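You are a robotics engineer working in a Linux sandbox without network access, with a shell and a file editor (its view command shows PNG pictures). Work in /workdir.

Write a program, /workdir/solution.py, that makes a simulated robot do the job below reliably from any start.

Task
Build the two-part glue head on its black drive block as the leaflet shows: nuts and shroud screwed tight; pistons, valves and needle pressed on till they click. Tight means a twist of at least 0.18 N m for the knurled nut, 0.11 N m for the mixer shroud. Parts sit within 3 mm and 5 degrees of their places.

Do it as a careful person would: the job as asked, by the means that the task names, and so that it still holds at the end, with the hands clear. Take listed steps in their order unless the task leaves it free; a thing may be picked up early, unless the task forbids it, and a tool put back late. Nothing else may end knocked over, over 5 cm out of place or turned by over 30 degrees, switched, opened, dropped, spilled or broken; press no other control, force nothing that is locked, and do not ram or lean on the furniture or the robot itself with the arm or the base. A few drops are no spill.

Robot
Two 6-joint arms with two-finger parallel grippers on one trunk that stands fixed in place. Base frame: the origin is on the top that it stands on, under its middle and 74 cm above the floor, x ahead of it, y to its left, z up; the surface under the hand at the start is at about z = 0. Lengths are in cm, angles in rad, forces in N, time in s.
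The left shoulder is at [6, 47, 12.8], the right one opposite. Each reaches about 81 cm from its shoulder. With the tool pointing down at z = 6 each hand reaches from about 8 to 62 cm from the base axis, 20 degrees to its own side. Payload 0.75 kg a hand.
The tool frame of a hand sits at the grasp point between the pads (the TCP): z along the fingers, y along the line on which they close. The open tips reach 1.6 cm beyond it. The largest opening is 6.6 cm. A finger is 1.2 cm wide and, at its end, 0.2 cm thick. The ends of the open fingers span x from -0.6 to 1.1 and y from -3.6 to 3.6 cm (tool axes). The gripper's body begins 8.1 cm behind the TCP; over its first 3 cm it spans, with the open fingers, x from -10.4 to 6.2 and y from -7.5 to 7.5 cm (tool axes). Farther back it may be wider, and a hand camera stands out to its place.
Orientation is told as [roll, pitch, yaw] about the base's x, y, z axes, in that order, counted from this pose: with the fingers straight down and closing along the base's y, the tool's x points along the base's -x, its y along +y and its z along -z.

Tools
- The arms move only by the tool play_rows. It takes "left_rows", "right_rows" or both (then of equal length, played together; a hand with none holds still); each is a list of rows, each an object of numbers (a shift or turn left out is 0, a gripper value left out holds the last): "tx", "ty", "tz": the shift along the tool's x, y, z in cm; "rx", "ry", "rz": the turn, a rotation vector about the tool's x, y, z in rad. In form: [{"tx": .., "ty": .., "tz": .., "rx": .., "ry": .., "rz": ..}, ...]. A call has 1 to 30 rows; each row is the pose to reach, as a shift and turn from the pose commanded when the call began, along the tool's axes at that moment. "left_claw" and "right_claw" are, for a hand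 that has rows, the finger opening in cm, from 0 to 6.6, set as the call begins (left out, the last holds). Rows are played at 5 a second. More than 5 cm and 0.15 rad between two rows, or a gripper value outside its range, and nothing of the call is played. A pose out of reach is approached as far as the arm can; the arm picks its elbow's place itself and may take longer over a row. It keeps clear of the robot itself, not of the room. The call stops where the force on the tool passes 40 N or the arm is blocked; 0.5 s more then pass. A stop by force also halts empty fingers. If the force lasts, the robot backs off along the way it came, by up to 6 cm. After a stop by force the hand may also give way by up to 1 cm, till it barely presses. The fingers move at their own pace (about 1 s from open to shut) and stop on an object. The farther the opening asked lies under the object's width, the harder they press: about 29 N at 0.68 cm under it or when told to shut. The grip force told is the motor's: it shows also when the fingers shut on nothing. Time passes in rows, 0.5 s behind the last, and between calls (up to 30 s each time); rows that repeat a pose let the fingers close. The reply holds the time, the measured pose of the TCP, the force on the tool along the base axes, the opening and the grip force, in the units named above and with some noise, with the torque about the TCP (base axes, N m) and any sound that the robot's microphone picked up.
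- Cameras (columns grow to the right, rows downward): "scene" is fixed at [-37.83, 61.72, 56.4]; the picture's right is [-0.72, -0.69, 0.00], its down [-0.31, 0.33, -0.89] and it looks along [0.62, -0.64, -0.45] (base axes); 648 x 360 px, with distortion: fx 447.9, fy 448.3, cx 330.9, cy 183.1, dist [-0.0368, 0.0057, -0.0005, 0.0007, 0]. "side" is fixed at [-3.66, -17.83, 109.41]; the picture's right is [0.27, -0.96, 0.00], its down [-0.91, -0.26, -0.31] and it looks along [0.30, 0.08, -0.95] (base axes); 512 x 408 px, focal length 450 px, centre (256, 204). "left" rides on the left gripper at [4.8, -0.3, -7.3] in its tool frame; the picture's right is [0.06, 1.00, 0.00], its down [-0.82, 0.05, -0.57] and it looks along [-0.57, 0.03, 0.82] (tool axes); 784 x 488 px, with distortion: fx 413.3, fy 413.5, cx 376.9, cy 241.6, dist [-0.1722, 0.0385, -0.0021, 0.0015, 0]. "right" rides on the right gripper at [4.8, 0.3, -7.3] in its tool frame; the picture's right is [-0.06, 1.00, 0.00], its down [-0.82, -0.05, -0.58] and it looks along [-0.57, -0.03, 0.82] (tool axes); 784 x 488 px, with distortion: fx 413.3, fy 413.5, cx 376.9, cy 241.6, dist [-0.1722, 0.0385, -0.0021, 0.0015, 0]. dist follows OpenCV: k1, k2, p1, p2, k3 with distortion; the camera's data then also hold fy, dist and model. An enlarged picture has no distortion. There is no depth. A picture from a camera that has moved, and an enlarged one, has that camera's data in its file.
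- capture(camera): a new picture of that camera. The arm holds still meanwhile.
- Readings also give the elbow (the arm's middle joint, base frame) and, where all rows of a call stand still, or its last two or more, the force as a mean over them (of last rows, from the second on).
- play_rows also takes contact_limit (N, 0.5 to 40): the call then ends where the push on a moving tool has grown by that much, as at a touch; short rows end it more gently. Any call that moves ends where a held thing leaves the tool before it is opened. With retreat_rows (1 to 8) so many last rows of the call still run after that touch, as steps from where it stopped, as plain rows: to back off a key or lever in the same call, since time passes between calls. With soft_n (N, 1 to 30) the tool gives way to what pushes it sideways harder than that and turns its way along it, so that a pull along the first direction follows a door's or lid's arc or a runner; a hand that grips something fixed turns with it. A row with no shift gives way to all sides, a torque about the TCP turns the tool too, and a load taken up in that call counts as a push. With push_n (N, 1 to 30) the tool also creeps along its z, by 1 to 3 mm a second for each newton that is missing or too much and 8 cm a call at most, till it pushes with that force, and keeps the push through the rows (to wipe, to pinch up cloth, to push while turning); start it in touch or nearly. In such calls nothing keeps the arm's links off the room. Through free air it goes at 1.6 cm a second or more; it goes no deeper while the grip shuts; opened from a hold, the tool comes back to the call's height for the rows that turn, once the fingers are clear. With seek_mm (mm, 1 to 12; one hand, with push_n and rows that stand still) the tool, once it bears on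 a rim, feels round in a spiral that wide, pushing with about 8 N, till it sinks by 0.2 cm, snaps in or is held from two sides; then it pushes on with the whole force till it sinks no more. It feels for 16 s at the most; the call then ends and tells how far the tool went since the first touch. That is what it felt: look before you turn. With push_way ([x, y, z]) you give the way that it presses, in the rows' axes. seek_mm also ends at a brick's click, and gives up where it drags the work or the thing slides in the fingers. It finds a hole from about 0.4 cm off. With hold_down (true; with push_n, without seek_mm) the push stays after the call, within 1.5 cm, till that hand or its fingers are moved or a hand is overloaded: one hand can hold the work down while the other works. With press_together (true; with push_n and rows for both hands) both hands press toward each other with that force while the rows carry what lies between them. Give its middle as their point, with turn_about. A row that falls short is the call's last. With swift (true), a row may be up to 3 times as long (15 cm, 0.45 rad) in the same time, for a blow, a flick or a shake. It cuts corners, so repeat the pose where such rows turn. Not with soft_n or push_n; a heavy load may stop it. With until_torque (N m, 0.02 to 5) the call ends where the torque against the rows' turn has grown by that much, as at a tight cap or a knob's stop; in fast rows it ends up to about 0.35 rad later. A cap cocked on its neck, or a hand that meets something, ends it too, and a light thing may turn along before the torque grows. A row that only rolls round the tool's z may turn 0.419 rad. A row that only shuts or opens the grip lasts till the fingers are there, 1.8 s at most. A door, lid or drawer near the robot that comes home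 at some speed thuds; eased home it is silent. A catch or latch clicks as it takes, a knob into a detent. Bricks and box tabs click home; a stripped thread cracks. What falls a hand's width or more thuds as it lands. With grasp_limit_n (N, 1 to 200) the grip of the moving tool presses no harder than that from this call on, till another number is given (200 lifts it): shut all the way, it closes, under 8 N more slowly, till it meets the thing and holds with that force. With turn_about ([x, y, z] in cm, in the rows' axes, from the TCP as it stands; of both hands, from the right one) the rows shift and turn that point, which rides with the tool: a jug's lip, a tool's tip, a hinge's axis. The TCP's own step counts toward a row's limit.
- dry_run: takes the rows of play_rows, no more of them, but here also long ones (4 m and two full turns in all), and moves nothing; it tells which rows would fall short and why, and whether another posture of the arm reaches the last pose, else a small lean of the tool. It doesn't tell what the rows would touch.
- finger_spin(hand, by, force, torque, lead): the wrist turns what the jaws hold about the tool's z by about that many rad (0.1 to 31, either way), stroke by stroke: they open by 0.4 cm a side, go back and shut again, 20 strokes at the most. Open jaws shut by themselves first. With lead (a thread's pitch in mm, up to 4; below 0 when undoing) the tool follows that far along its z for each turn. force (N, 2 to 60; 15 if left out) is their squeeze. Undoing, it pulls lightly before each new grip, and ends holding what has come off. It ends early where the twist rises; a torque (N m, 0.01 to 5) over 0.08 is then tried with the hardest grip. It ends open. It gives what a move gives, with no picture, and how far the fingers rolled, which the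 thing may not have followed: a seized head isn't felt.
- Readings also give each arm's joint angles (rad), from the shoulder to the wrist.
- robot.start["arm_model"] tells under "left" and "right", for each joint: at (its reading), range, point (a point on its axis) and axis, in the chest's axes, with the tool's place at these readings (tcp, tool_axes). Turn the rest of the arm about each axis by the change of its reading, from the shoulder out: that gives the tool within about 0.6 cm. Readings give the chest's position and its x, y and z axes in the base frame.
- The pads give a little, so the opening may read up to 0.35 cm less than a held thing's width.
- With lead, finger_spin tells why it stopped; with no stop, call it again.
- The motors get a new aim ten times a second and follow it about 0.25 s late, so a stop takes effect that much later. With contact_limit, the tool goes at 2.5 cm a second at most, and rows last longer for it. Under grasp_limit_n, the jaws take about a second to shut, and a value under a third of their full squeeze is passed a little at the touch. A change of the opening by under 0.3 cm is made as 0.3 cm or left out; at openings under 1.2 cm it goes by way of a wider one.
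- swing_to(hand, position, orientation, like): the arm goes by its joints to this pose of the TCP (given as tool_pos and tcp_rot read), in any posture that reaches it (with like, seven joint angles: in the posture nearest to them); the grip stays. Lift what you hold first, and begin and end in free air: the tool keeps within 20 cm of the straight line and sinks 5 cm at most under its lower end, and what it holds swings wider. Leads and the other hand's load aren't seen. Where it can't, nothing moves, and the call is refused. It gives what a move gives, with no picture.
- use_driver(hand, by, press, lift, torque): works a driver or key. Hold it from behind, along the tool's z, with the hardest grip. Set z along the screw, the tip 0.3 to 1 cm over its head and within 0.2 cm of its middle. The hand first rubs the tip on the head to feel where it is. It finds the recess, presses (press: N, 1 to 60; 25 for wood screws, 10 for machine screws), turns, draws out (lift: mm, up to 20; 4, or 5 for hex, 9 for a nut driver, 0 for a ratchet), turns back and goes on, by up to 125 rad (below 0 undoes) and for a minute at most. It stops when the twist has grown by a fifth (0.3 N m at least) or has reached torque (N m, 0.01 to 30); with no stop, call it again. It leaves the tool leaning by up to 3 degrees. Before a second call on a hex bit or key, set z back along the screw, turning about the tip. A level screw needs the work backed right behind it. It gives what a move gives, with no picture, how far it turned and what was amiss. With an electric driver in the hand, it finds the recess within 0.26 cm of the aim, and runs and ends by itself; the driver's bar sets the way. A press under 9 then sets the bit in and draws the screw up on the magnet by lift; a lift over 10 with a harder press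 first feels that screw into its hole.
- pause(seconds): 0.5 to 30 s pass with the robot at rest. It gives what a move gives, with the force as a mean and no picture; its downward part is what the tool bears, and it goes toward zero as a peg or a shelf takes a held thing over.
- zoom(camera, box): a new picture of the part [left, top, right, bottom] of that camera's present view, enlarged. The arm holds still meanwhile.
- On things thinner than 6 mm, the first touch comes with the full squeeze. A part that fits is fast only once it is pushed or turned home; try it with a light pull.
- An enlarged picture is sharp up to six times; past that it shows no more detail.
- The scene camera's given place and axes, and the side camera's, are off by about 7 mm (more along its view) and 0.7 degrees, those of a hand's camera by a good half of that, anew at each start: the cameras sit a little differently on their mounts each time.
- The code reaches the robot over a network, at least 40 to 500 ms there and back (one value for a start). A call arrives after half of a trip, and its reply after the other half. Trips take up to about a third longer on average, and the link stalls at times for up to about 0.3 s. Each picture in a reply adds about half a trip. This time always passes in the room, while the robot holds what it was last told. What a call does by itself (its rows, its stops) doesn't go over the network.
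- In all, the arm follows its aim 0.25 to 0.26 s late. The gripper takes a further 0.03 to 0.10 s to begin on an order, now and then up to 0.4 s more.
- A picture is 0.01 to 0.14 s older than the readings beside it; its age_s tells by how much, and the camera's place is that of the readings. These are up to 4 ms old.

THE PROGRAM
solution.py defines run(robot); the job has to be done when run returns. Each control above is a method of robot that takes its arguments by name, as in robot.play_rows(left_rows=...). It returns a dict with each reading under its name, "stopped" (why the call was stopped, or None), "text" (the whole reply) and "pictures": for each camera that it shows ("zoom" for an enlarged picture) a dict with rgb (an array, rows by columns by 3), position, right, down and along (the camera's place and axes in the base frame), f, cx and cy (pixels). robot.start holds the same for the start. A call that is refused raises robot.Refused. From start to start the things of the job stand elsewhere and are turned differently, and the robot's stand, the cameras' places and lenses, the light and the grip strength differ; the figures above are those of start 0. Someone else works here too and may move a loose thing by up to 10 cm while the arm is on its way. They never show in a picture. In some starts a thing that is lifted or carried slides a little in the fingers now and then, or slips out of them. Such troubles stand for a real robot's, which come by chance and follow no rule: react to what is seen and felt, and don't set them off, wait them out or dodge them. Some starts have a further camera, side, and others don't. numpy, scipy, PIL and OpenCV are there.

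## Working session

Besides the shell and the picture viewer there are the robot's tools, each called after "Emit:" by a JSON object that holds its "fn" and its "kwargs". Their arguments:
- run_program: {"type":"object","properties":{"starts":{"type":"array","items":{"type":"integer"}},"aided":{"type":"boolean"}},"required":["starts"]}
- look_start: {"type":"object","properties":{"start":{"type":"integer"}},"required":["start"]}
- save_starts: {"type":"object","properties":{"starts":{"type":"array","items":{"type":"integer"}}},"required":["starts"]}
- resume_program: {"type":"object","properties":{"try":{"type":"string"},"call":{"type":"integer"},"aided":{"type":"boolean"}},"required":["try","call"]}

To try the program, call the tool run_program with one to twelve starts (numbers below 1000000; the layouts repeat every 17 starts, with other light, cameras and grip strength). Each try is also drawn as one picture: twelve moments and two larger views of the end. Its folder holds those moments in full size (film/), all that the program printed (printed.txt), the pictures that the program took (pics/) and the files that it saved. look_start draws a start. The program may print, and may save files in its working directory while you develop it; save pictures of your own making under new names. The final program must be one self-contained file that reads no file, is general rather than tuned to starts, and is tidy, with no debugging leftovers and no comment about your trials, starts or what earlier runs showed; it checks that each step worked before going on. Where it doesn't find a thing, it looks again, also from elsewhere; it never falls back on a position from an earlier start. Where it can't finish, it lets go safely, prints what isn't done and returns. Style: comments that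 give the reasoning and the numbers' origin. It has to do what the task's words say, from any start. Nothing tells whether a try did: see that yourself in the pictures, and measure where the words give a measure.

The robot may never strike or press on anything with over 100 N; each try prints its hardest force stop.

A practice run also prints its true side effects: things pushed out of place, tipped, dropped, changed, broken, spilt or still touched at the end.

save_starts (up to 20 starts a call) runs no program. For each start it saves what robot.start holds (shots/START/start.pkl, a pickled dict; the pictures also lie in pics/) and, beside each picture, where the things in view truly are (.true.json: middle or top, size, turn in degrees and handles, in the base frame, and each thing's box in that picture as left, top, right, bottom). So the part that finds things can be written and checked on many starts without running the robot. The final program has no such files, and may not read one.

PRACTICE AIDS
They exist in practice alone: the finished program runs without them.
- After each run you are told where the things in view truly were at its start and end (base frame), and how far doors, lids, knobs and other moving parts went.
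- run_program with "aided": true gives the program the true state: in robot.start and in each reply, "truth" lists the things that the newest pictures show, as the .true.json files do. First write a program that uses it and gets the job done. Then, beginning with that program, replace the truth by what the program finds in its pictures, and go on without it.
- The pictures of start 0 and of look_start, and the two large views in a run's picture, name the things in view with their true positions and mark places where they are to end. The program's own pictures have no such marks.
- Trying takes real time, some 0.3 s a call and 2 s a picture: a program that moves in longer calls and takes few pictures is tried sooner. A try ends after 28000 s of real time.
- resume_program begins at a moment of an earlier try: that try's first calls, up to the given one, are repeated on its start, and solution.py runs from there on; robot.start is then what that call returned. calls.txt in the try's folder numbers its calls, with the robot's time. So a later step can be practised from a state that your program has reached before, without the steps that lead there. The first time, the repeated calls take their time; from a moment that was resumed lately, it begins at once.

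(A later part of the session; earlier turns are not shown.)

```bash
cd /workdir; cat src/56_find.py src/60_cell.py
```

```text
# ---------------------------------------------------------------- finding a thing

@functools.lru_cache(maxsize=None)
def template(kind, attitude):
    """Points by turns just under a resting thing's top and on the table round it, and what each colour counts there.

    Gives the thing's pose too; its hold lies over the origin.
    """
    rest = resting(kind, [0, 0], 0, attitude)
    rest = shifted(rest, carry(rest, Z * kind.hold) * [-1, -1, 0])
    solid, rims = Room([Thing(kind, rest, 0)]), carry(rest, kind.rims[:, 0])
    random = np.random.default_rng(0)
    inside = random.uniform(rims.min(0), rims.max(0), (20000, 3))
    inside = inside[(solid.distance(inside) < -.12) & (solid.distance(inside + .45 * Z) > -.12)]
    ground = random.uniform(rims.min(0) - 2, rims.max(0) + 2, (6000, 3)) * [1, 1, 0]
    off = solid.distance(ground[:, None] + np.outer(np.linspace(0, min(rims[:, 2].max(), 5), 15), Z)).min(1)
    ground = ground[np.abs(off - .4 - .03 * kind.radius) < .15]
    ground = ground[~kind.hides(carry(inverse(rest), 500 * Z), carry(inverse(rest), ground))]
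    points = np.stack([some[scattered(some, 32, some.mean(0)[None])] for some in (inside, ground)], 1).reshape(-1, 3)
    counts = np.zeros((len(points), UNKNOWN + 1), np.float32)
    for row, height in zip(counts[::2], carry(inverse(rest), points[::2])[:, 2]):
        own, allowed = kind.coat(height)
        row[:UNKNOWN], row[allowed], row[own] = -1, .3, 1
    counts[1::2, MAT] = 1
    counts[1::2, [BLUE] + [colour for _, own, _ in kind.paint for colour in own]] = -1   # blue: it is on a bin
    counts[1::2, DARK] *= .3   # may be its shadow
    return rest, points.astype(np.float32), counts


def colour_scores(kind, attitude, places, views, colours, count):
    """How well the colours in the views fit the template's first points at each of these level poses."""
    _, points, counts = template(kind, attitude)
    points = carry(places, points[:count])
    total, known = np.zeros((2, len(places)))
    for view, image in zip(views, colours):
        near = (np.abs(view.pixels(places[:, :3, 3]) - view.centre) < view.centre + 20 * kind.radius).all(1)
        seen = pick(image, view.pixels(points[near]), UNKNOWN)
        total[near] += counts[np.arange(count), seen].sum(1)
        known[near] += (seen != UNKNOWN).sum(1)
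    return total / (known + count)


def floor_under(places, known):
    """The height of the table, or of the flat top of a known thing, at these places.  NaN inside the leaflet."""
    heights = np.zeros(len(places))
    for thing in known:
        if thing.kind is LEAFLET:   # it is folded like a tent, with a floor
            x, y, _ = carry(inverse(pose(thing.pose[:3, 3], about(2, heading_of(thing.pose[:3, 2])))), places).T
            heights[(x > 0) & (np.abs(y) < 22)] = np.nan
        elif thing.pose[2, 2] > .99:
            local = np.abs(carry(inverse(thing.pose), places * [1, 1, 0]))
            for hx, hy, _, top, _ in thing.kind.boxes:
                heights = np.maximum(heights, (local[:, 0] < hx) * (local[:, 1] < hy) * (top + thing.pose[2, 3]))
    return heights


def guesses(kind, attitude, views, colours, known, count, raised=False, table=0.):
    """The resting poses that fit the colours best, no two alike: on the table, or raised on a known thing."""
    rest, points, _ = template(kind, attitude)
    step, hold = max(.3, .06 * kind.radius), carry(rest, Z * kind.hold)
    cells = np.mgrid[-3:52:step, -52:52:step, :1].reshape(3, -1).T
    cells[:, 2] = floor_under(cells, known)
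    cells = cells[cells[:, 2] > 0 if raised else cells[:, 2] == 0] + Z * table
    # Only where the hold shows about its own colour in most views is it worth trying the whole template.
    own = kind.coat(kind.hold)[0]
    votes = np.zeros(len(cells))
    for view, image in zip(views, colours):
        size = int(max(kind.width, .5) * .6 * view.focal[0] / view.pose[2, 3]) | 1
        vote = np.where(cv2.dilate(np.isin(image, own).astype(np.uint8), np.ones((size, size))), 2, image == UNKNOWN)
        votes += pick(vote.astype(np.uint8), view.pixels((cells + hold).astype(np.float32)), 1) - 1.
    cells = cells[np.argsort(-votes)[:min((votes > 0).sum(), 4000)]]
    cells = cells[Room(known).distance(cells + hold) > 0]
    turns = min(int(5 * np.hypot(*points[:, :2].T).max() / step), 72) if is_lying(rest) or kind.boxes else 1
    if not len(cells):
        return []
    places = pose(cells[:, None], about(2, np.arange(turns) * 2 * np.pi / turns)).reshape(-1, 4, 4).astype(np.float32)
    for tried, kept in (12, 8000), (32, 1000), (64, 1000):   # more and more points on fewer and fewer places
        scores = np.concatenate([colour_scores(kind, attitude, part, views, colours, tried)
                                 for part in np.array_split(places, 1 + len(places) * tried // 100000)])
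        best = np.argsort(-scores)[:kept]
        places, scores = places[best], scores[best]
    scores, found = scores * (scores > .55 * scores.max()), []
    while scores.max() > 0 and len(found) < count:
        found.append(places[scores.argmax()] @ rest)
        apart = np.linalg.norm(carry(places, points[:12]) - carry(places[scores.argmax()], points[:12]), axis=2).max(1)
        # Places near a guess count for less, or the corner of a bin of the same colour would use up all guesses.
        scores = scores * np.select([apart < .6 + .2 * kind.radius, apart < 8], [0, .75], 1)
    return found


def lettering(thing, views):
    """From 1 if the views show the blue A and the red B where the pose has them, to -1 if swapped."""
    votes = [0]
    for view in views:
        for points, normal, sign in thing.kind.labels:
            points = carry(thing.pose, points)
            if unit(view.pose[:3, 3] - points[0]) @ thing.pose[:3, :3] @ normal > .25:
                seen = pick(view.unexplained([]), view.pixels(points), UNKNOWN)
                votes += list(sign * ((seen == BLUE) * 1. - (seen == RED))[seen != UNKNOWN])
    return np.mean(votes)


def ends_swapped(piston, view):
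    """Whether a close view shows a piston to be the other way round.  Its lower end has a dark bore."""
    upward = unit(view.pose[:3, 3] - piston.middle) @ piston.pose[:3, 2]
    rings = [circle(Z * piston.kind.height * (upward > 0), share * piston.kind.width)[0] for share in (.06, .32)]
    middle, face = (np.median(pick(view.rgb[..., 1], view.pixels(carry(piston.pose, ring)), 0)) for ring in rings)
    return abs(upward) > .3 and (middle < .85 * face) == (upward > 0)


def settle(thing, views, known, doubt=.3):
    """Fits a thing that rests on something, and is known to about `doubt` cm."""
    kind = thing.kind
    heading = min(1.5 * doubt / kind.radius, .3)
    if is_lying(thing.pose) and kind is not LEAFLET:   # it may lie with one end on something
        frame = pose(thing.middle, about(2, heading_of(thing.pose[:3, 2])))
        return Fit(thing, views, frame, [doubt, doubt, .12, 1e-3, .05, heading], known)
    play = [doubt, doubt, .04, .002, .002, heading if kind.boxes else 1e-3]
    return Fit(thing, views, pose(thing.middle), play, known)


def end_for_end(kind, where):
    """The pose of a resting part that is the other way round.  A needle's tip hardly shows, so its hub stays put."""
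    if is_lying(where):
        return swung(where, Z * (kind.hold if kind is NEEDLE else kind.height / 2), np.pi)
    return where @ pose(Z * kind.height, about(0, np.pi))


def examine(part, view, known):
    """Fits a resting part in a close view, which may show it to be the other way round than it seemed from afar."""
    fit = settle(part, [view], known, .25)
    if part.kind in (LARGE_PISTON, SMALL_PISTON):
        if ends_swapped(Thing(part.kind, fit.pose), view):
            log('FLIPPED')  # DEV
            fit.pose = end_for_end(part.kind, fit.pose)
    elif part.kind.flips or is_lying(part.pose):
        other = settle(Thing(part.kind, end_for_end(part.kind, part.pose)), [view], known, .25)
        if other.quality > fit.quality + .08:
            log('FLIPPED', fit.quality, other.quality)  # DEV
            fit = other
    if fit.quality < GOOD_FIT:   # it may lean on something
        leaning = Fit(Thing(part.kind, fit.pose), [view], pose(part.middle), [.3, .3, .3, .2, .2, .2], known, 128)
        if leaning.quality > max(GOOD_FIT + .05, fit.quality + .1):
            log('LEANING', fit.quality, leaning.quality)  # DEV
            fit = leaning
    return fit


def likeness(thing, attitude, views, colours, raised):
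    """How well the colours on a resting thing and round it fit the views: the worse of the two, up to 1.

    Round a thing that is raised on another there is no mat to be seen.
    """
    rest, points, counts = template(thing.kind, attitude)
    axis = 2 if is_lying(rest) else 0
    R = about(2, heading_of(thing.pose[:3, axis]) - heading_of(rest[:3, axis]))
    points = thing.middle + (points - Thing(thing.kind, rest).middle) @ R.T
    to_thing, total, known = inverse(thing.pose), np.zeros(2), np.zeros(2)
    for view, image in zip(views, colours):
        seen = pick(image, view.pixels(points), UNKNOWN)
        seen[1::2][thing.kind.hides(carry(to_thing, view.pose[:3, 3]), carry(to_thing, points[1::2]))] = UNKNOWN
        total += counts[np.arange(len(points)), seen].reshape(-1, 2).sum(0)
        known += (seen != UNKNOWN).reshape(-1, 2).sum(0)
    return ((total + [0, 6.4 * raised]) / (known + [6, 2 + 6 * raised])).min()


def own_colour(thing, views, others):
    """The share of an upright thing's top that shows its own colour, as far as nothing hides it."""
    rest, points, counts = template(thing.kind, STANDING)
    points, votes = carry(thing.pose @ inverse(rest), points[::2]), [0]
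    for view in views:
        seen = pick(view.unexplained([]), view.pixels(points), UNKNOWN)
        for other in others:
            seen[other.kind.hides(*(carry(inverse(other.pose), at) for at in (view.pose[:3, 3], points)))] = UNKNOWN
        votes += list((counts[::2][np.arange(len(points)), seen] == 1)[seen != UNKNOWN])
    return np.mean(votes)


def find(kind, views, known, attitudes=(STANDING, LYING)):
    """Fits of the places at which a thing of this kind may be, each with a score, the best first."""
    colours, fits = [view.unexplained(known) for view in views], []
    for attitude, raised in itertools.product(attitudes, (False, True)):
        places = guesses(kind, attitude, views, colours, known, 2 if raised else 5, raised)
        if places and is_lying(places[0]) and kind.width:   # colours may not tell a part's ends apart
            places.append(end_for_end(kind, places[0]))
        for where in places:
            fit = settle(Thing(kind, where), views, known, .15 + .04 * kind.radius)
            found = Thing(kind, fit.pose)
            fit.colour = likeness(found, attitude, views, colours, raised)
            fit.score = .5 * (fit.colour + lettering(found, views)) + fit.quality - .08 * (attitude == UPSIDE_DOWN)
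            fits.append(fit)
    return sorted(fits, key=lambda fit: -fit.score)
# ---------------------------------------------------------------- the work cell

def slab(x0, x1, top):
    return Thing(Kind('slab', boxes=[((x1 - x0) / 2, 60, 0, top, 0)]), pose([(x0 + x1) / 2, 0, 0]))


# Until things are found the hands stay above whatever may be there: the tie rods are 11.6 cm high, the
# leaflet at the back 26.5.
UNSEEN = [slab(0, 56, 13), slab(43, 70, 27)]
# Big and gaudy things are looked for first, so that they can't be taken for the small and pale ones.
GAUDY = [LEAFLET, PEG_BOARD, MANIFOLD, RESIN_BARREL, HARDENER_BARREL, NUT, NUT]
FAINT = [VALVE, VALVE, SHROUD, LARGE_PISTON, MIXER, SMALL_PISTON, NEEDLE]
TO_FIND = GAUDY + FAINT  # DEV
# Seen from 37 cm, these spots cover one arm's half of the table about twice over.
SURVEY_SPOTS = np.array([[40, 11, 0], [24, 11, 0], [8, 11, 0], [8, 34, 0], [24, 34, 0], [40, 34, 0.]])
# A right fit finds over half of a thing's edges and has a score near 1; wrong ones stay well under that.
GOOD_FIT, LIKELY, SURE = .45, .75, .95


class Cell:
    """The two arms, and what is known of the things on the table."""

    def __init__(self, robot):
        self.robot, self.block = robot, None
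        self.arms = [Arm(robot, side) for side in ('left', 'right')]
        self.things = [Thing(POST, pose())] + [Thing(STAND, pose(place)) for place in STANDS]
        self.surveyed = False

    def known(self, *without):
        return [thing for thing in self.things if thing not in without]

    def room(self, *without, also=()):
        """Bins and boxes may stand from 26 cm behind the block on, though not where a part lies."""
        if not self.surveyed:
            return Room(self.known(*without) + UNSEEN)
        front = max([self.block.pose[0, 3] + 25.5] + [thing.middle[0] + 3 for thing in self.things if thing.kind.width])
        return Room([*self.known(*without), *also, slab(front, 70, 9)])

    def travel(self, arm, goal, opening=OPEN, holding=None):
        """Takes a hand to a posture.  holding: the part in its fingers, and the part's pose in the tool's frame."""
        if joint_room(goal) < -.03:
            raise Trouble('out of reach')
        if holding:
            part, held = holding
            balls = part.kind.balls()
            path = self.room(part).route(arm, goal, arm.opening, np.c_[carry(held, balls[:, :3]), balls[:, 3]])
        else:
            path = self.room().route(arm, goal, max(opening, arm.opening))
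        if not arm.follow(path, claw=None if holding else opening):
            raise Trouble('the hand was stopped on its way')

    def park(self, *arms):
        """Takes hands aside, out of the other one's way and sight."""
        for arm in arms:
            aside = pose([30, -42 * arm.chain.mirror, 28], TOOL_DOWN)
            if np.linalg.norm(gap(aside, arm.tool())[:3]) > 8:
                self.travel(arm, arm.solve(aside), arm.claw)

    def other(self, arm):
        return self.arms[arm is self.arms[0]]

    def picture(self, arm):
        view = View(arm, self.robot.capture(camera=arm.side)['pictures'][arm.side])
        log('picture', arm, view)  # DEV
        arm.q = view.q
        return view

    def look_from(self, arm, posture):
        self.park(self.other(arm))
        self.travel(arm, posture)
        return self.picture(arm)

    def look_at(self, target, distances, arms=None, whim=0.):
        """A picture from nearly above a place, with little travel.  With whim, from another side each time."""
        room, choices = Room(self.things + UNSEEN), []
        for farther in 0, 8, 16:
            for arm in arms or self.arms:
                postures = viewpoints(arm, room, target, np.add(distances, farther), .5 + farther / 40)
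                steep = -(arm.tool(postures) @ arm.mount)[:, 2, 2]
                costs = np.linalg.norm((postures - arm.q) * JOINT_LEVERS, axis=1) / 30 - 6 * steep
                choices += [(cost + whim * CHANCE.random(), arm, q) for cost, q in zip(costs, postures)]
            if choices:
                return self.look_from(*min(choices, key=lambda choice: choice[0])[1:])
        raise Trouble('no hand can look at that place')

    def spot_block(self, view):
        """Fits the block in a picture from an arm whose errors aren't known, so that the table seems off by 3 cm."""
        colours = [view.unexplained([])]
        fits = [Fit(Thing(BLOCK, where), [view], pose(carry(where, 2 * Z), view.pose[:3, :3]),
                    [.4, .4, 1.5, .05, .05, .05], starts=32)
                for table in (0, -3, 3) for where in guesses(BLOCK, STANDING, [view], colours, [], 4, table=table)
                if where[0, 0] > 0]   # it is bolted down with its letters towards the robot
        if fits:
            best = max(fits, key=lambda fit: fit.quality * fit.amount ** .5)
            return Fit(Thing(BLOCK, best.pose), [view], view.pose, [.2, .2, .5, .005, .005, .01])

    def calibrate_arm(self, arm, sightings):
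        """Looks at the block from afar, then from postures as unlike as can be.  Gives the views and their fits."""
        for attempt in range(5):
            view = self.look_at(np.array([22., 0, 3]), (38, 44), [arm], whim=attempt)
            fit = self.spot_block(view)
            log('first', fit)  # DEV
            if not fit or fit.quality < GOOD_FIT + .05 or fit.amount < 100:
                continue
            level = pose(fit.pose[:3, 3] * [1, 1, 0], about(2, turn_of(fit.pose)[2]))
            block = fit.thing = self.block or Thing(BLOCK, level)
            own = [(view, fit)]
            calibrate(sightings + own)
            postures = viewpoints(arm, self.room(), carry(block.pose, 4 * Z), (20, 28), .9)
            weights = np.array([3, 2, 2, 1, 1, .6])
            postures = list(postures[scattered(postures * weights, 6, [arm.q * weights])])
            while postures:
                view = self.look_from(arm, postures.pop(np.abs(np.array(postures) - arm.q).max(1).argmin()))
                fit = Fit(block, [view], view.pose, np.repeat([1.2, .05], 3) / (1 + len(own)), starts=48)
                log('cal', fit)  # DEV
                if fit.quality > GOOD_FIT:
                    own.append((view, fit))
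                    calibrate(sightings + own)
            if len(own) > 4:
                self.block = block
                return own
        raise Trouble('the drive block was not found')

    def recalibrate(self, views, landmarks):
        """Calibrates the arms anew with every good sighting of these level things."""
        sightings = []
        for view in views:
            view.place()
            for thing in landmarks:
                fit = Fit(thing, [view], view.pose, [.2, .2, .2, .005, .005, .005], self.things, starts=8)
                if fit.amount > .6 * thing.kind.radius + 6 and fit.quality > GOOD_FIT + .03:
                    sightings.append((view, fit))
        calibrate(sightings)
        for view in views:
            view.place()

    def search(self, kind, views, spots, attitudes, known):
        """Finds a thing in the views.  Takes a close look where in doubt, and looks at the spots if it is not there."""
        spots, examined = list(spots), []
        while True:
            fits = find(kind, views, known, attitudes) if views else []
            log('find', kind, fits)  # DEV
            rivals = [fit for fit in fits if fit.score > max(fits[0].score - .15, LIKELY - .2)]
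            places = [Thing(kind, fit.pose).middle for fit in rivals]
            clear = rivals and len(views) > 1 and rivals[0].score > SURE and np.ptp(places, axis=0).max() < 2
            doubtful = [place for place in places if all(np.linalg.norm(place - other) > 4 for other in examined)]
            if doubtful and not clear and kind.radius < 8.5 and len(examined) < 6:
                examined.append(doubtful[0])
                views.append(self.look_at(doubtful[0], (19, 24)))
            elif rivals and rivals[0].score > LIKELY:
                return rivals[0].pose
            elif spots:
                views.append(self.look_at(spots.pop(0), (30, 38), whim=2.))
            else:
                return None

    def survey(self):
        """Calibrates the arms, and finds the block, the parts and what stands in the way."""
        sightings, views = [], []
        for arm in self.arms:
            sightings += self.calibrate_arm(arm, sightings)
            views += [self.look_at(spot * [1, -arm.chain.mirror, 1], (34, 40), [arm]) for spot in SURVEY_SPOTS]
        self.things.append(self.block)
        close = [view for view, _ in sightings]
        self.recalibrate(close + views, [self.block])
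        for kinds in GAUDY, FAINT:
            for kind in kinds:
                attitudes = [LYING] if kind is LEAFLET else [STANDING] if kind is PEG_BOARD else [STANDING, LYING]
                where = self.search(kind, views, self.everywhere() * (kind is not PEG_BOARD), attitudes, self.things)
                if where is not None:
                    self.things.append(Thing(kind, where, 1. if kind is LEAFLET else .25))
                elif kind is not PEG_BOARD:
                    raise Trouble(f'the {kind.name} was not found')
            # Things that stand on the table tie the calibration down far from the block.
            loose = [thing for thing in self.things if thing.kind in GAUDY + FAINT]
            landmarks = [thing for thing in loose if thing.pose[2, 2] > .99 and thing.pose[2, 3] < .3]
            for thing in landmarks:
                thing.pose = pose(thing.pose[:3, 3] * [1, 1, 0], about(2, turn_of(thing.pose)[2]))
            self.recalibrate(close + views, [self.block] + landmarks)
            for thing in loose:
                if thing not in landmarks:
                    thing.pose = settle(thing, views, self.things, .15).pose
        self.surveyed = True

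    def everywhere(self, near=np.zeros(3)):
        """The spots that cover the table, the nearest first."""
        return sorted(np.r_[SURVEY_SPOTS, SURVEY_SPOTS * [1, -1, 1]], key=lambda spot: np.linalg.norm(spot - near))

    def find_again(self, part, near):
        """Finds a part that was moved or has fallen, and is likely to be near a place."""
        around = near * [1, 1, 0] + np.array([[0, 0, 0], [6, 6, 0], [6, -6, 0], [-6, -6, 0], [-6, 6, 0]])
        attitudes = [STANDING, LYING] + [UPSIDE_DOWN] * part.kind.flips + [ON_RIM] * (part.kind is NUT)
        where = self.search(part.kind, [], list(around) + self.everywhere(near), attitudes, self.known(part))
        if where is None:
            raise Trouble(f'the {part.kind.name} is lost')
        part.pose = where
```

```bash
cd /workdir; cat exp/drop.py; cat dev/lg.sh; cat dev/ev.py | head -80; cat src/55_fit.py
```

```text
# experiment: lets parts fall early in their first carry, to try the recovery
_take=Hand.take; _DROPPED=set(); _DICE=None
def _dropping(self):
    global _DICE
    if _DICE is None: _DICE=np.random.default_rng(int(os.getcwd().split('start')[-1]))
    if not _take(self): return False
    if self.part in _DROPPED: return True
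    _DROPPED.add(self.part)
    if _DICE.random()<.6:
        arm=self.arm; to=self.plan.goal[:3,3]-arm.tool()[:3,3]; to=unit(to*[1,1,0])*min(_DICE.random()*5,max(np.hypot(*to[:2])-14,0))
        arm.slide(shifted(arm.tool(),Z*_DICE.random()*4),2)
        try: arm.slide(shifted(arm.tool(),to+2*Z),2,min(arm.opening+1,OPEN))
        except Trouble: pass
        arm.grip(0,5); out('DROP',self.part.kind.name,arm.tool()[:3,3],arm.opening)
        raise Trouble('dropped')
    return True
Hand.take=_dropping
_log=log
def log(what,*a):
    n=len(SUMMARY); _log(what,*a)
    if len(SUMMARY)>n and 'slipped out' in SUMMARY[-1]: SUMMARY.pop()
#!/bin/bash
# lg.sh RUN from to : log lines by call number
awk -v a=${2:-0} -v b=${3:-9999} '$1+0>=a && $1+0<=b' /workdir/runs/$1/log.txt | grep -v " find \|^[0-9]* cal\|first" | sed 's/  */ /g; s/\[ /[/g; s/ \]/]/g; s/-0\. /0 /g; s/\b0\././g' | cut -c1-150
"""offline access to a run's events and pictures"""
from sv import *
import os
KINDS.update({k.name:k for k in(BLOCK,POST,STAND)})
class Run:
    def __init__(s,name):
        s.d=glob.glob(f'/workdir/runs/{name}')[0]; s.E,s.calls=pickle.load(open(s.d+'/events.pkl','rb'))
        fs=sorted((f for f in glob.glob(s.d+'/pics/*.png') if not os.path.basename(f).startswith('000')),key=lambda f:int(os.path.basename(f).split('_')[0]))
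        s.files=dict(zip([i+1 for i,c in enumerate(s.calls) if c[0] in('capture','zoom')],fs))
    def event(s,n,what=None): return [e for e in s.E if e[1]['n']==n and e[0]!='creep' and (what is None or e[0]==what)][-1]
    def view(s,n,cal=None):
        st=s.event(n)[1]; c=st if cal is None else [e[1] for e in s.E if e[1].get('side')==st['side'] and e[1]['n']>=cal][0]
        a=mkarms(0)[st['side']]; a.true=Chain(a.side); a.true.offsets,a.true.upper,a.true.fore,a.true.shoulder=c['true']; a.mount=c['mount']
        v=loadview(a,s.files[n],st['opening']); v.things=[Thing(KINDS[k],p) for k,p in st['things']]; v.truth=st['truth']; return v
    def show(s,n,k=1,what=None,box=None,key='pose'):
        v=s.view(n); T=[Thing(KINDS[e[2]['kind']],e[2][key]) for e in s.E if e[1]['n']==n and e[0] not in('picture','creep') and (what is None or e[0]==what)]
        im=draw(v,T,k=k); cv2.putText(im,str(n),(5,20),0,.7,(255,0,255),2)
        return im if box is None else im[int(box[1]*k):int(box[3]*k),int(box[0]*k):int(box[2]*k)]
if __name__=='__main__':
    r=Run(sys.argv[1]); mont([r.show(int(n)) for n in sys.argv[4:]],'/tmp/a.png',int(sys.argv[2]),float(sys.argv[3]))
# ---------------------------------------------------------------- measuring a thing

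class Fit:
    """Lays a thing's edges onto those in the pictures.

    The thing may shift along, and turn about, the axes of `frame`; `play` is how far it is expected to,
    for each of the six.  Gives the pose, the share of its edges that were found (quality), how much
    of them was in view (amount), and how well the six are then known (information).
    """

    def __init__(self, thing, views, frame, play, others=(), starts=16):
        self.thing, self.frame, self.play = thing, frame, np.array(play, float)
        self.pose, self.quality, self.amount, self.information = thing.pose, 0., 0., np.zeros((6, 6))
        self.others = [other for other in others if other is not thing]
        u = np.random.default_rng(0).normal(size=(starts, 6)) * (np.arange(starts) > 0)[:, None]
        at = np.zeros(6)
        # Edges draw the model from ever less far.  The first round is run from many places at once.
        for reach, shares in (2.8, (.45, .35, .25, .18, .12, .08, .05, 0)), (.4, (.1, .05, 0, 0)), (0, (0, 0, 0)):
            seen = [found for view in views for found in self.sample(view, at, reach)]
            if not seen:
                return
            J, weight, offsets, strength = (np.concatenate(column) for column in zip(*seen))
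            for share in shares:
                blur = np.hypot(share * np.linalg.norm(J, axis=1), 1.)
                apart = offsets - ((u - at) @ J.T)[..., None]
                pull = strength * np.exp(-.5 * (apart / blur[:, None]) ** 2)
                total = pull.sum(2)
                trust = weight / (total + .15) / blur ** 2
                information = np.einsum('si,ij,ik->sjk', trust * total, J, J, optimize=True)
                drawn = (trust * (pull * apart).sum(2)) @ J - u
                u = u + np.linalg.solve(information + np.eye(6), drawn[..., None])[..., 0]
            found = np.minimum(total, 1) @ weight
            best = np.argmax(found - .25 * (u ** 2).sum(1))
            at, u = u[best], u[[best]]
        self.pose, self.amount, self.quality = self.moved(at), weight.sum(), found[0] / weight.sum()
        self.motion, self.information = at * self.play, information[0] / np.outer(self.play, self.play)

    def moved(self, u):
        step = u * self.play
        return self.frame @ pose(step[..., :3], turn(step[..., 3:])) @ inverse(self.frame) @ self.thing.pose

    def sample(self, view, u, reach):
        """For the edge samples that a view shows: how they move with u, their weights, and the edges near."""
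        T, eye, kind = self.moved(u), view.pose[:3, 3], self.thing.kind
        points, steps, weight = kind.edges(carry(inverse(T), eye))
        seen = np.flatnonzero(view.shows(carry(T, points)))
        for other in [Thing(kind, T)] + self.others:
            sight = unit(carry(T, Z * kind.height / 2) - eye)
            if len(seen) and np.linalg.norm(np.cross(other.middle - eye, sight)) < kind.radius + other.kind.radius:
                to_other = inverse(other.pose)
                seen = seen[~other.kind.hides(carry(to_other, eye), carry(to_other @ T, points[seen]))]
        if len(seen) < 5:
            return []
        points, steps, weight = points[seen], steps[seen], weight[seen]
        pixels = view.pixels(carry(T, points))
        along = (view.pixels(carry(T, points + steps * .1)) - pixels) * 10
        normals = unit(along[:, ::-1] * [1, -1])
        J = ((view.pixels(carry(self.moved(u + .01 * np.eye(6)), points)) - pixels) * normals).sum(2).T * 100
        # Samples less than 8 pixels apart tell much the same.
        weight = weight * np.minimum(np.linalg.norm(along, axis=1) / 8, 1)
        span = int(min(reach * np.linalg.norm(J, axis=1).max(), 45)) + 4
        return [(J, weight, *view.edge_peaks(pixels, normals, span))]
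```

```bash
cd /workdir; dev/lg.sh 039_start12 0 400 | grep -v "entry\|down\|shove\|press\|anchor" | head -70
```

```text
64 surveyed at 139.7 block [19.2 2.06] cpu 44
64 PLAN large piston [35.11 15.15 .81] left lean 0 cost 1.7 (.7 .6) seat
67 before q .69 a 73 [-.04 -.01 -.01] [0 0 .] err [-.1 -.05 -.1] tilt 0/0 
71 gripped 2.6 [-.05 .03 .11] B 3
75 DROP large piston [31.34 12.45 7.8] .0
76 TROUBLE Lost('it slipped out of the fingers')
80 PLAN large piston [31.99 13.3 .81] left lean 125 * cost 12.8 (2.0 1.0) ('lay', array([31.41, 14.2]))
82 before q .75 a 55 [.01 .03 .05] [. 0 .] err [-.06 .02 -.04] tilt 180/180 
86 gripped 2.62 [.02 .03 -.03] B -0
89 in hand q .73 a 60 [.03 0 -.19] [-.2 .6 .3] err [-.06 .01 -.03] tilt 89/90 
94 PLAN large piston [31. 13.5 1.36] right lean 55 cost 3.3 (.9 1.0) seat
97 before q .14 a 80 [-.26 -.15 .1] [. 1.2 -6.8] err [.74 -.41 .06] tilt 91/88 
97 TROUBLE Lost('it is not where it was')
102 PLAN large piston [30.18 14.12 1.31] left lean -68 cost 4.3 (1.6 1.4) seat
104 before q .74 a 60 [-.07 .02 .06] [. 0 -.6] err [-.13 -.14 -.03] tilt 90/88 
109 gripped 2.58 [.02 .1 -.07] B 0
113 in hand q .27 a 65 [.14 -.01 .01] [.1 .7 -.3] err [-.05 .11 -.12] tilt 0/178 
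113 TROUBLE Trouble('it is not seen in the fingers')
115 in hand q .29 a 65 [.14 -.01 .02] [.1 1. -.2] err [. .01 -.14] tilt 1/178 
115 TROUBLE Trouble('it is not seen in the fingers')
127 TROUBLE Trouble('it is not seen in the fingers')
127 PLAN large piston [30.13 14.08 1.37] left lean -55 cost 4.4 (1.3 1.8) seat
129 before q .76 a 55 [-.06 .66 -.12] [0 -1.5 -.4] err [-.04 -.06 -.15] tilt 88/90 
136 gripped 2.6 [.1 .17 -.16] B -1
140 in hand q .53 a 66 [.02 0 -.08] [.2 1.8 -.3] err [-.05 .03 .23] tilt 2/178 
149 TROUBLE Trouble('it did not go in')
153 in hand q .51 a 66 [-.15 . -.13] [-.1 .7 .2] err [.01 .02 .38] tilt 1/179 
159 TROUBLE Trouble('it did not go in')
163 in hand q .55 a 65 [-.19 -.01 -.08] [. -.2 -.1] err [-.02 -.01 .6] tilt 0/180 
168 TROUBLE Trouble('it did not go in')
172 in hand q .53 a 65 [.01 0 -.04] [0 -.4 .] err [-.08 .03 .6] tilt 0/180 
176 TROUBLE Trouble('it did not go in')
190 TROUBLE Trouble('it does not go in')
190 PLAN large piston [29.52 14.35 1.25] left lean -55 cost 4.3 (1.6 1.4) seat
192 before q .76 a 56 [-.2 .33 -.02] [0 -.1 .] err [-.12 -.07 -.16] tilt 88/90 
198 gripped 2.58 [.1 .03 -.07] B 1
202 in hand q .57 a 61 [.06 . .08] [. .4 -.] err [-.12 0 -.16] tilt 1/178 
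211 TROUBLE Trouble('it did not go in')
215 in hand q .58 a 61 [. 0 .02] [.1 .6 -.1] err [-.08 -.02 -.13] tilt 0/178 
225 TROUBLE Trouble('it did not go in')
229 in hand q .56 a 61 [-.01 . .02] [. .1 -.] err [-.13 -.01 -.2] tilt 0/179 
239 TROUBLE Trouble('it did not go in')
243 in hand q .65 a 65 [-.6 0 -.58] [.1 -.3 -.2] err [.04 -.02 .64] tilt 0/178 
248 TROUBLE Trouble('it did not go in')
262 TROUBLE Trouble('it does not go in')
262 PLAN large piston [29.13 14.35 1.24] left lean -68 cost 5.1 (1.7 2.0) seat
264 before q .80 a 60 [-.07 -.01 .06] [0 .2 .8] err [-.05 -.13 -.1] tilt 88/90 
268 gripped 2.58 [-.04 .03 .11] B 2
272 in hand q .34 a 59 [.07 .02 .12] [.1 .6 -.2] err [-.03 -.17 -.1] tilt 1/178 
282 TROUBLE Trouble('it did not go in')
286 in hand q .25 a 59 [.02 0 -.02] [. .4 -.1] err [-.02 -.15 -.1] tilt 1/178 
286 TROUBLE Trouble('it is not seen in the fingers')
298 TROUBLE Trouble('it is not seen in the fingers')
298 PLAN large piston [29.11 14.29 1.3] left lean -55 cost 4.7 (.9 2.1) seat
300 before q .75 a 55 [-.09 .73 -.1] [0 -.4 -.3] err [-.13 -.15 -.2] tilt 88/90 
306 gripped 2.58 [-.03 .02 -.05] B 1
310 in hand q .59 a 65 [-.34 0 -.21] [.1 2. -.1] err [-.14 -.01 .61] tilt 2/177 
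316 TROUBLE Trouble('it did not go in')
320 in hand q .58 a 66 [.23 0 -.] [.1 .6 -.1] err [-.05 -.01 .44] tilt 1/179 
326 TROUBLE Trouble('it did not go in')
330 in hand q .55 a 66 [.01 . -.03] [0 -.2 .] err [.06 -.02 .46] tilt nan/180 
337 TROUBLE Trouble('it did not go in')
341 in hand q .59 a 65 [-.02 -.01 .09] [.1 1.1 -.2] err [-.05 -.03 .42] tilt 1/179 
349 TROUBLE Trouble('it did not go in')
363 TROUBLE Trouble('it does not go in')
363 PLAN large piston [28.43 14.57 1.2] left lean -68 cost 5.1 (2.1 1.7) seat
365 before q .82 a 60 [-.32 .01 .08] [0 .4 .2] err [-.09 -.13 -.11] tilt 88/90 
370 gripped 2.58 [.04 .04 .06] B 1
374 in hand q .59 a 65 [.14 0 .08] [-.1 1.2 .1] err [-.01 .06 -.21] tilt 1/178 
383 TROUBLE Trouble('it did not go in')
```

```bash
cd /workdir; dev/lg.sh 039_start4 395 470 | head -50; cat exp/dev.py | head -70
```

```text
396 DONE knurled nut 742.6
396 PLAN knurled nut [4.69 -13.37 1.03] right lean 35 cost 2.0 (.8 .7) seat
399 before q .84 a 37 [.01 .03 -.06] [. 0 -.] err [.06 .05 -.13] tilt 0/0 
405 gripped 2.44 [-.11 .06 .02] B 0
409 DROP knurled nut [8.38 -12.78 9.68] .0
410 TROUBLE Lost('it slipped out of the fingers')
414 PLAN knurled nut [-.28 -15.54 1.02] right lean 125 * cost 13.8 (1.2 1.1) ('lay', array([36.02, -3.89]))
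416 before q .64 a 41 [.02 .02 -.1] [. 0 -.] err [.09 .09 -.18] tilt 180/180 
422 gripped 2.43 [-.01 .03 -.05] B -1
425 TROUBLE Lost('the fingers did not shut on it')
429 PLAN knurled nut [. -15.33 1.02] right lean 45 cost 3.8 (1.8 1.3) seat
431 FLIPPED .23805244576667825 .7794563624463211
431 before q .78 a 58 [-.24 -.15 -.04] [0 0 .] err [.12 .03 -.13] tilt 180/180 
431 PLAN knurled nut [-.23 -15.48 .97] right lean 125 * cost 13.8 (1.3 1.1) ('lay', array([36.02, -3.89]))
433 before q .65 a 45 [-.07 .03 -.07] [. 0 .] err [.05 .06 -.2] tilt 180/180 
439 gripped 2.46 [.04 .02 -.05] B -1
442 TROUBLE Lost('the fingers did not shut on it')
446 PLAN knurled nut [-.2 -15.33 1.02] right lean 125 * cost 14.2 (1.4 1.1) ('lay', array([36.02, -3.89]))
448 before q .66 a 40 [-.01 .01 -.09] [0 0 .] err [.05 .09 -.16] tilt 180/180 
451 gripped 2.46 [-.03 -.05 .14] B -4
454 TROUBLE Lost('the fingers did not shut on it')
458 PLAN knurled nut [-.22 -15.3 1.02] right lean 125 * cost 15.4 (2.0 1.1) ('lay', array([36.02, -3.89]))
460 before q .64 a 41 [.02 .01 -.07] [. . .] err [.15 .12 -.15] tilt 180/180 
464 gripped 2.48 [.01 .03 .11] B 1
467 TROUBLE Lost('the fingers did not shut on it')
# development logging (appended to the program while developing)
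import sys,time,traceback,pickle,os
np.set_printoptions(precision=2,suppress=True,linewidth=220)
class Rec:
    def __init__(s,robot): s.r=robot; s.start=robot.start; s.Refused=robot.Refused; s.n=0; s.truth=[]; s.clock=0; s.calls=[]
    def __getattr__(s,name):
        def f(**k):
            r=getattr(s.r,name)(**k); s.n+=1; s.clock=r.get('clock',s.clock)
            if name in('capture','zoom'): s.truth=r.get('truth') or []; s.npic=s.n
            s.calls.append((name,k,{a:b for a,b in r.items() if a not in('pictures','truth','text')}))
            x=[l[:110] for l in r['text'].split('\n') if 'heard' in l or 'stopped' in l or 'out of reach' in l]
            if x and 'torque grew' not in x[0]: out('   !',*x)
            return r
        return f
LOG=None; REC=None; JOB=None; EVENTS=[]; SUMMARY=[]
def out(*a):
    print(REC.n if REC else 0,*a,file=LOG,flush=True)
def aligned():
    B=JOB.cell.block.pose; b=B[:2,3]; N=np.array([min((14.5,19.5,24.5),key=lambda x:abs(x-b[0])),min((-8,-3,2,7),key=lambda y:abs(y-b[1])),0]); return B@pose(-N)
def truth_of(kind,where):
    t=[o for o in REC.truth if o['name']==kind.name]
    if not t or JOB.cell.block is None: return None,None
    m=Thing(kind,where).middle; A=aligned(); o=min(t,key=lambda o:np.linalg.norm(carry(A,o['centre'])-m)); return m-carry(A,o['centre']),o
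def versus(kind,where):
    e,o=truth_of(kind,where)
    return '' if o is None else 'err %s tilt %.0f/%s'%(e,np.degrees(np.arccos(where[2,2])),o['tilt'])
def state(view):
    a=view.arm; return dict(n=view.n,side=a.side,q=view.q,opening=view.opening,true=(a.true.offsets,a.true.upper,a.true.fore,a.true.shoulder),mount=a.mount,things=[(t.kind.name,t.pose) for t in JOB.cell.things],truth=view.truth)
def lean_of(G): return np.degrees(np.arccos(-G[2,2]))*np.sign(G[2,0]+1e-9)
def log(what,*a):
    if what=='picture':
        arm,view=a; view.n=REC.n; view.truth=REC.truth; d=gap(arm.tool(view.q),arm.tool()); EVENTS.append(('picture',state(view),d))
    elif what in('first','cal'): out(what,a[0] and 'q %.2f a %.0f'%(a[0].quality,a[0].amount))
    elif what=='recal': out(what,len(a[0]),np.percentile(a[0],[50,90,100]))
    elif what=='find': out(what,a[0].name,'; '.join('%s z%.1f c%.2f q%.2f s%.2f'%(Thing(a[0],f.pose).middle[:2],f.pose[2,2],f.colour,f.quality,f.score) for f in a[1][:2]))
    elif what=='surveyed': out('surveyed at',REC.clock,'block',a[0].cell.block.pose[:2,3],'cpu %.0f'%time.process_time())
    elif what=='plan':
        part,c=a; out('PLAN',part.kind.name,part.middle,c.arm.side,'lean %.0f'%lean_of(c.grasp.pose),'*'*c.grasp.makeshift,'cost %.1f (%.1f %.1f)'%(c.cost,*c.c),'seat' if c.to_seat else ('stand' if c.goal[2,2]>.7 else 'lay',c.goal[:2,3]))
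    elif what in('before','in hand','anchor','flipped','seated'):
        part,fit,view=a; m=getattr(fit,'motion',np.zeros(6)); col=getattr(fit,'colour',None)
        out(' ',what,'q %.2f a %.0f'%(fit.quality,fit.amount),m[:3],np.degrees(m[3:]).round(1),versus(part.kind,fit.pose),'' if col is None else 'c %.2f'%col)
        EVENTS.append((what,state(view),dict(kind=part.kind.name,prior=fit.thing.pose,pose=fit.pose,frame=fit.frame,play=fit.play,quality=fit.quality,others=[(t.kind.name,t.pose) for t in fit.others])))
    elif what=='gripped': part,arm,tool=a; out('  gripped',arm.opening,gap(arm.tool(),tool)[:3],'B %.0f'%arm.bearing())
    elif what in('stroke','twist'): part,arm,tool,x=a; out('   ',what,'%.2f tw %.2f'%(x,-arm.torque@arm.tool()[:3,2]),-arm.miss(tool,Z)[:3],arm.opening)
    elif what=='creep': EVENTS.append(('creep',dict(n=REC.n),(a[1],a[0].bearing(),a[0].bias.copy())))
    elif what=='trouble': out('TROUBLE',repr(a[0])); SUMMARY.append('%d:%s'%(REC.n,str(a[0])[:28]))
    elif what=='done': out('DONE',a[1].kind.name,REC.clock)
    elif len(a)==4 and isinstance(a[1],Arm):
        part,arm,goal,foot=a; m=-arm.miss(goal,foot); out('   ',what,m[:3],np.degrees(m[3:5]).round(1),'B %.0f'%arm.bearing(),arm.opening,'CLICK'*arm.clicked)
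    else: out(what,*a)
_run,_Job=run,Job
class Job(_Job):
    def __init__(s,robot):
        global JOB; JOB=s; _Job.__init__(s,robot)
def run(robot):
    global LOG,REC
    LOG=open('log.txt','w'); REC=Rec(robot)
    try: _run(REC)
    except Exception: traceback.print_exc(file=LOG); SUMMARY.append(traceback.format_exc()[-200:])
    finally:
        pickle.dump((EVENTS,REC.calls),open('events.pkl','wb')); LOG.flush()
        print('done',sum(bool(p and p.home) for p in JOB.parts()),'calls',REC.n,'cpu %.0f'%time.process_time(),'|'.join(SUMMARY)[:400])
```

```bash
cd /workdir; grep -n "DROP\|TROUBLE\|DONE" runs/039_start5/log.txt | tail -8 | cut -c1-140; grep " find " runs/039_start5/log.txt | tail -22 | cut -c1-140 | head -9; echo; grep "DROP\|TROUBLE\|PLAN" runs/039_start13/log.txt | tail -8| cut -c1-140; echo; grep "DROP\|TROUBLE\|PLAN\|DONE" runs/039_start9/log.txt | cut -c1-130 | awk '{k=$2$3$4$5; if(k!=p) print; p=k}' | head -70
```

```text
258:587 TROUBLE Trouble('the check valve is lost')
278:627 TROUBLE Trouble('the check valve is lost')
298:670 TROUBLE Trouble('the check valve is lost')
318:709 TROUBLE Trouble('the check valve is lost')
338:749 TROUBLE Trouble('the check valve is lost')
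358:792 TROUBLE Trouble('the check valve is lost')
378:835 TROUBLE Trouble('the check valve is lost')
398:874 TROUBLE Trouble('the check valve is lost')
831 find check valve [19.98 -9.76] z-1.0 c0.08 q0.54 s0.50; [20.   -9.82] z-0.0 c0.18 q0.21 s0.30
833 find check valve [19.98 -9.76] z-1.0 c0.08 q0.54 s0.50; [20.   -9.82] z-0.0 c0.18 q0.21 s0.30
835 find check valve [19.98 -9.76] z-1.0 c0.08 q0.54 s0.50; [20.   -9.82] z-0.0 c0.18 q0.21 s0.30
835 find check valve 
838 find check valve [19.98 -9.82] z-1.0 c0.33 q0.61 s0.69; [19.74 -9.63] z0.0 c0.62 q0.29 s0.60
840 find check valve [19.98 -9.82] z-1.0 c0.31 q0.58 s0.65; [19.78 -9.6 ] z0.1 c0.60 q0.24 s0.54
842 find check valve [20.   -9.83] z-1.0 c0.30 q0.58 s0.65; [19.86 -9.59] z0.1 c0.56 q0.24 s0.52
844 find check valve [20.02 -9.85] z-1.0 c0.29 q0.59 s0.65; [19.55 -9.28] z0.0 c0.28 q0.20 s0.34
846 find check valve [20.01 -9.81] z-1.0 c0.29 q0.57 s0.64; [20.28 -9.14] z0.0 c0.35 q0.21 s0.38

727 PLAN dosing needle [46.23 -4.28  0.55] left lean 0  cost inf (inf inf) ('lay', array([46.8 , -3.06]))
727 TROUBLE Lost('no hand can take it')
731 PLAN dosing needle [46.2  -4.27  0.62] left lean 0  cost inf (inf inf) ('lay', array([46.82, -3.07]))
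731 TROUBLE Lost('no hand can take it')
735 PLAN dosing needle [46.24 -4.29  0.6 ] left lean 0  cost inf (inf inf) ('lay', array([46.82, -3.07]))
735 TROUBLE Lost('no hand can take it')
739 PLAN dosing needle [46.28 -4.26  0.56] left lean 0  cost inf (inf inf) ('lay', array([46.82, -3.02]))
739 TROUBLE Lost('no hand can take it')

66 PLAN large piston [18.61 25.78  0.81] left lean 0  cost 2.0 (0.7 0.8) seat
84 TROUBLE Trouble('it did not go in')
118 DONE large piston 236.0
118 PLAN small piston [11.61 -7.64  0.81] right lean 24  cost 3.0 (1.2 0.9) seat
130 DROP small piston [12.17 -8.18 10.3 ] 0.0
131 TROUBLE Lost('it slipped out of the fingers')
135 PLAN small piston [11.77 -7.48  0.81] right lean 12  cost 3.5 (1.7 1.0) seat
160 DONE small piston 303.2
160 PLAN resin barrel [ 4.53 24.51  2.47] left lean 24  cost 2.2 (0.3 1.5) seat
182 DONE resin barrel 339.6
182 PLAN hardener barrel [29.73  0.76  2.47] left lean 12  cost 2.0 (0.3 1.5) seat
211 DONE hardener barrel 388.3
211 PLAN manifold [31.22 11.87  2.92] left lean 12  cost 1.6 (0.6 0.7) seat
241 DONE manifold 440.4
241 PLAN knurled nut [24.89 24.19  1.03] left lean 0  cost 1.1 (0.5 0.6) seat
265 TROUBLE Lost('it is not on its seat')
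273 PLAN knurled nut [10.46 25.42  1.23] left lean 35  cost 2.9 (1.4 0.9) seat
292 TROUBLE Trouble('it did not go in')
352 TROUBLE Trouble('it does not go in')
352 PLAN knurled nut [10.56 25.31  1.3 ] left lean 35  cost 3.4 (1.6 1.3) seat
370 TROUBLE Trouble('it did not go in')
426 TROUBLE Trouble('it does not go in')
426 PLAN knurled nut [10.58 25.35  1.28] left lean 68  cost 3.4 (1.4 1.1) seat
505 DONE knurled nut 881.8
505 PLAN knurled nut [ 23.43 -18.69   1.03] right lean 0  cost 1.1 (0.5 0.6) seat
517 DROP knurled nut [ 23.3  -17.87   9.11] 0.0
518 TROUBLE Lost('it slipped out of the fingers')
522 PLAN knurled nut [ 21.83 -17.44   1.27] right lean 68  cost 3.9 (2.2 0.8) seat
580 DONE knurled nut 1064.1
580 PLAN check valve [ 15.07 -19.31   0.68] right lean 90  cost 18.6 (1.2 1.1) ('lay', array([ 14.6, -18. ]))
593 DROP check valve [ 14.48 -19.45  10.34] 0.0
594 TROUBLE Lost('it slipped out of the fingers')
598 PLAN check valve [ 15.92 -17.58   0.72] right lean 90  cost 20.1 (2.5 1.1) ('lay', array([ 14.6, -18. ]))
617 PLAN check valve [32.5   0.    0.73] left lean 45  cost 9.3 (2.3 0.3) ('stand', array([23.5, 30. ]))
634 PLAN check valve [23.5 30.   1.4] left lean 0  cost 1.8 (0.5 1.3) seat
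652 TROUBLE Trouble('it did not go in')
705 TROUBLE Trouble('it does not go in')
705 PLAN check valve [23.24 30.14  1.44] left lean 0  cost 2.0 (0.8 1.2) seat
725 TROUBLE Trouble('it did not go in')
759 DONE check valve 1331.9
759 PLAN check valve [  2.19 -27.21   0.64] right lean 35  cost 10.1 (3.4 0.3) ('stand', array([ 22., -33.]))
770 TROUBLE Lost('it slipped out of the fingers')
809 TROUBLE Trouble('the check valve is lost')
```

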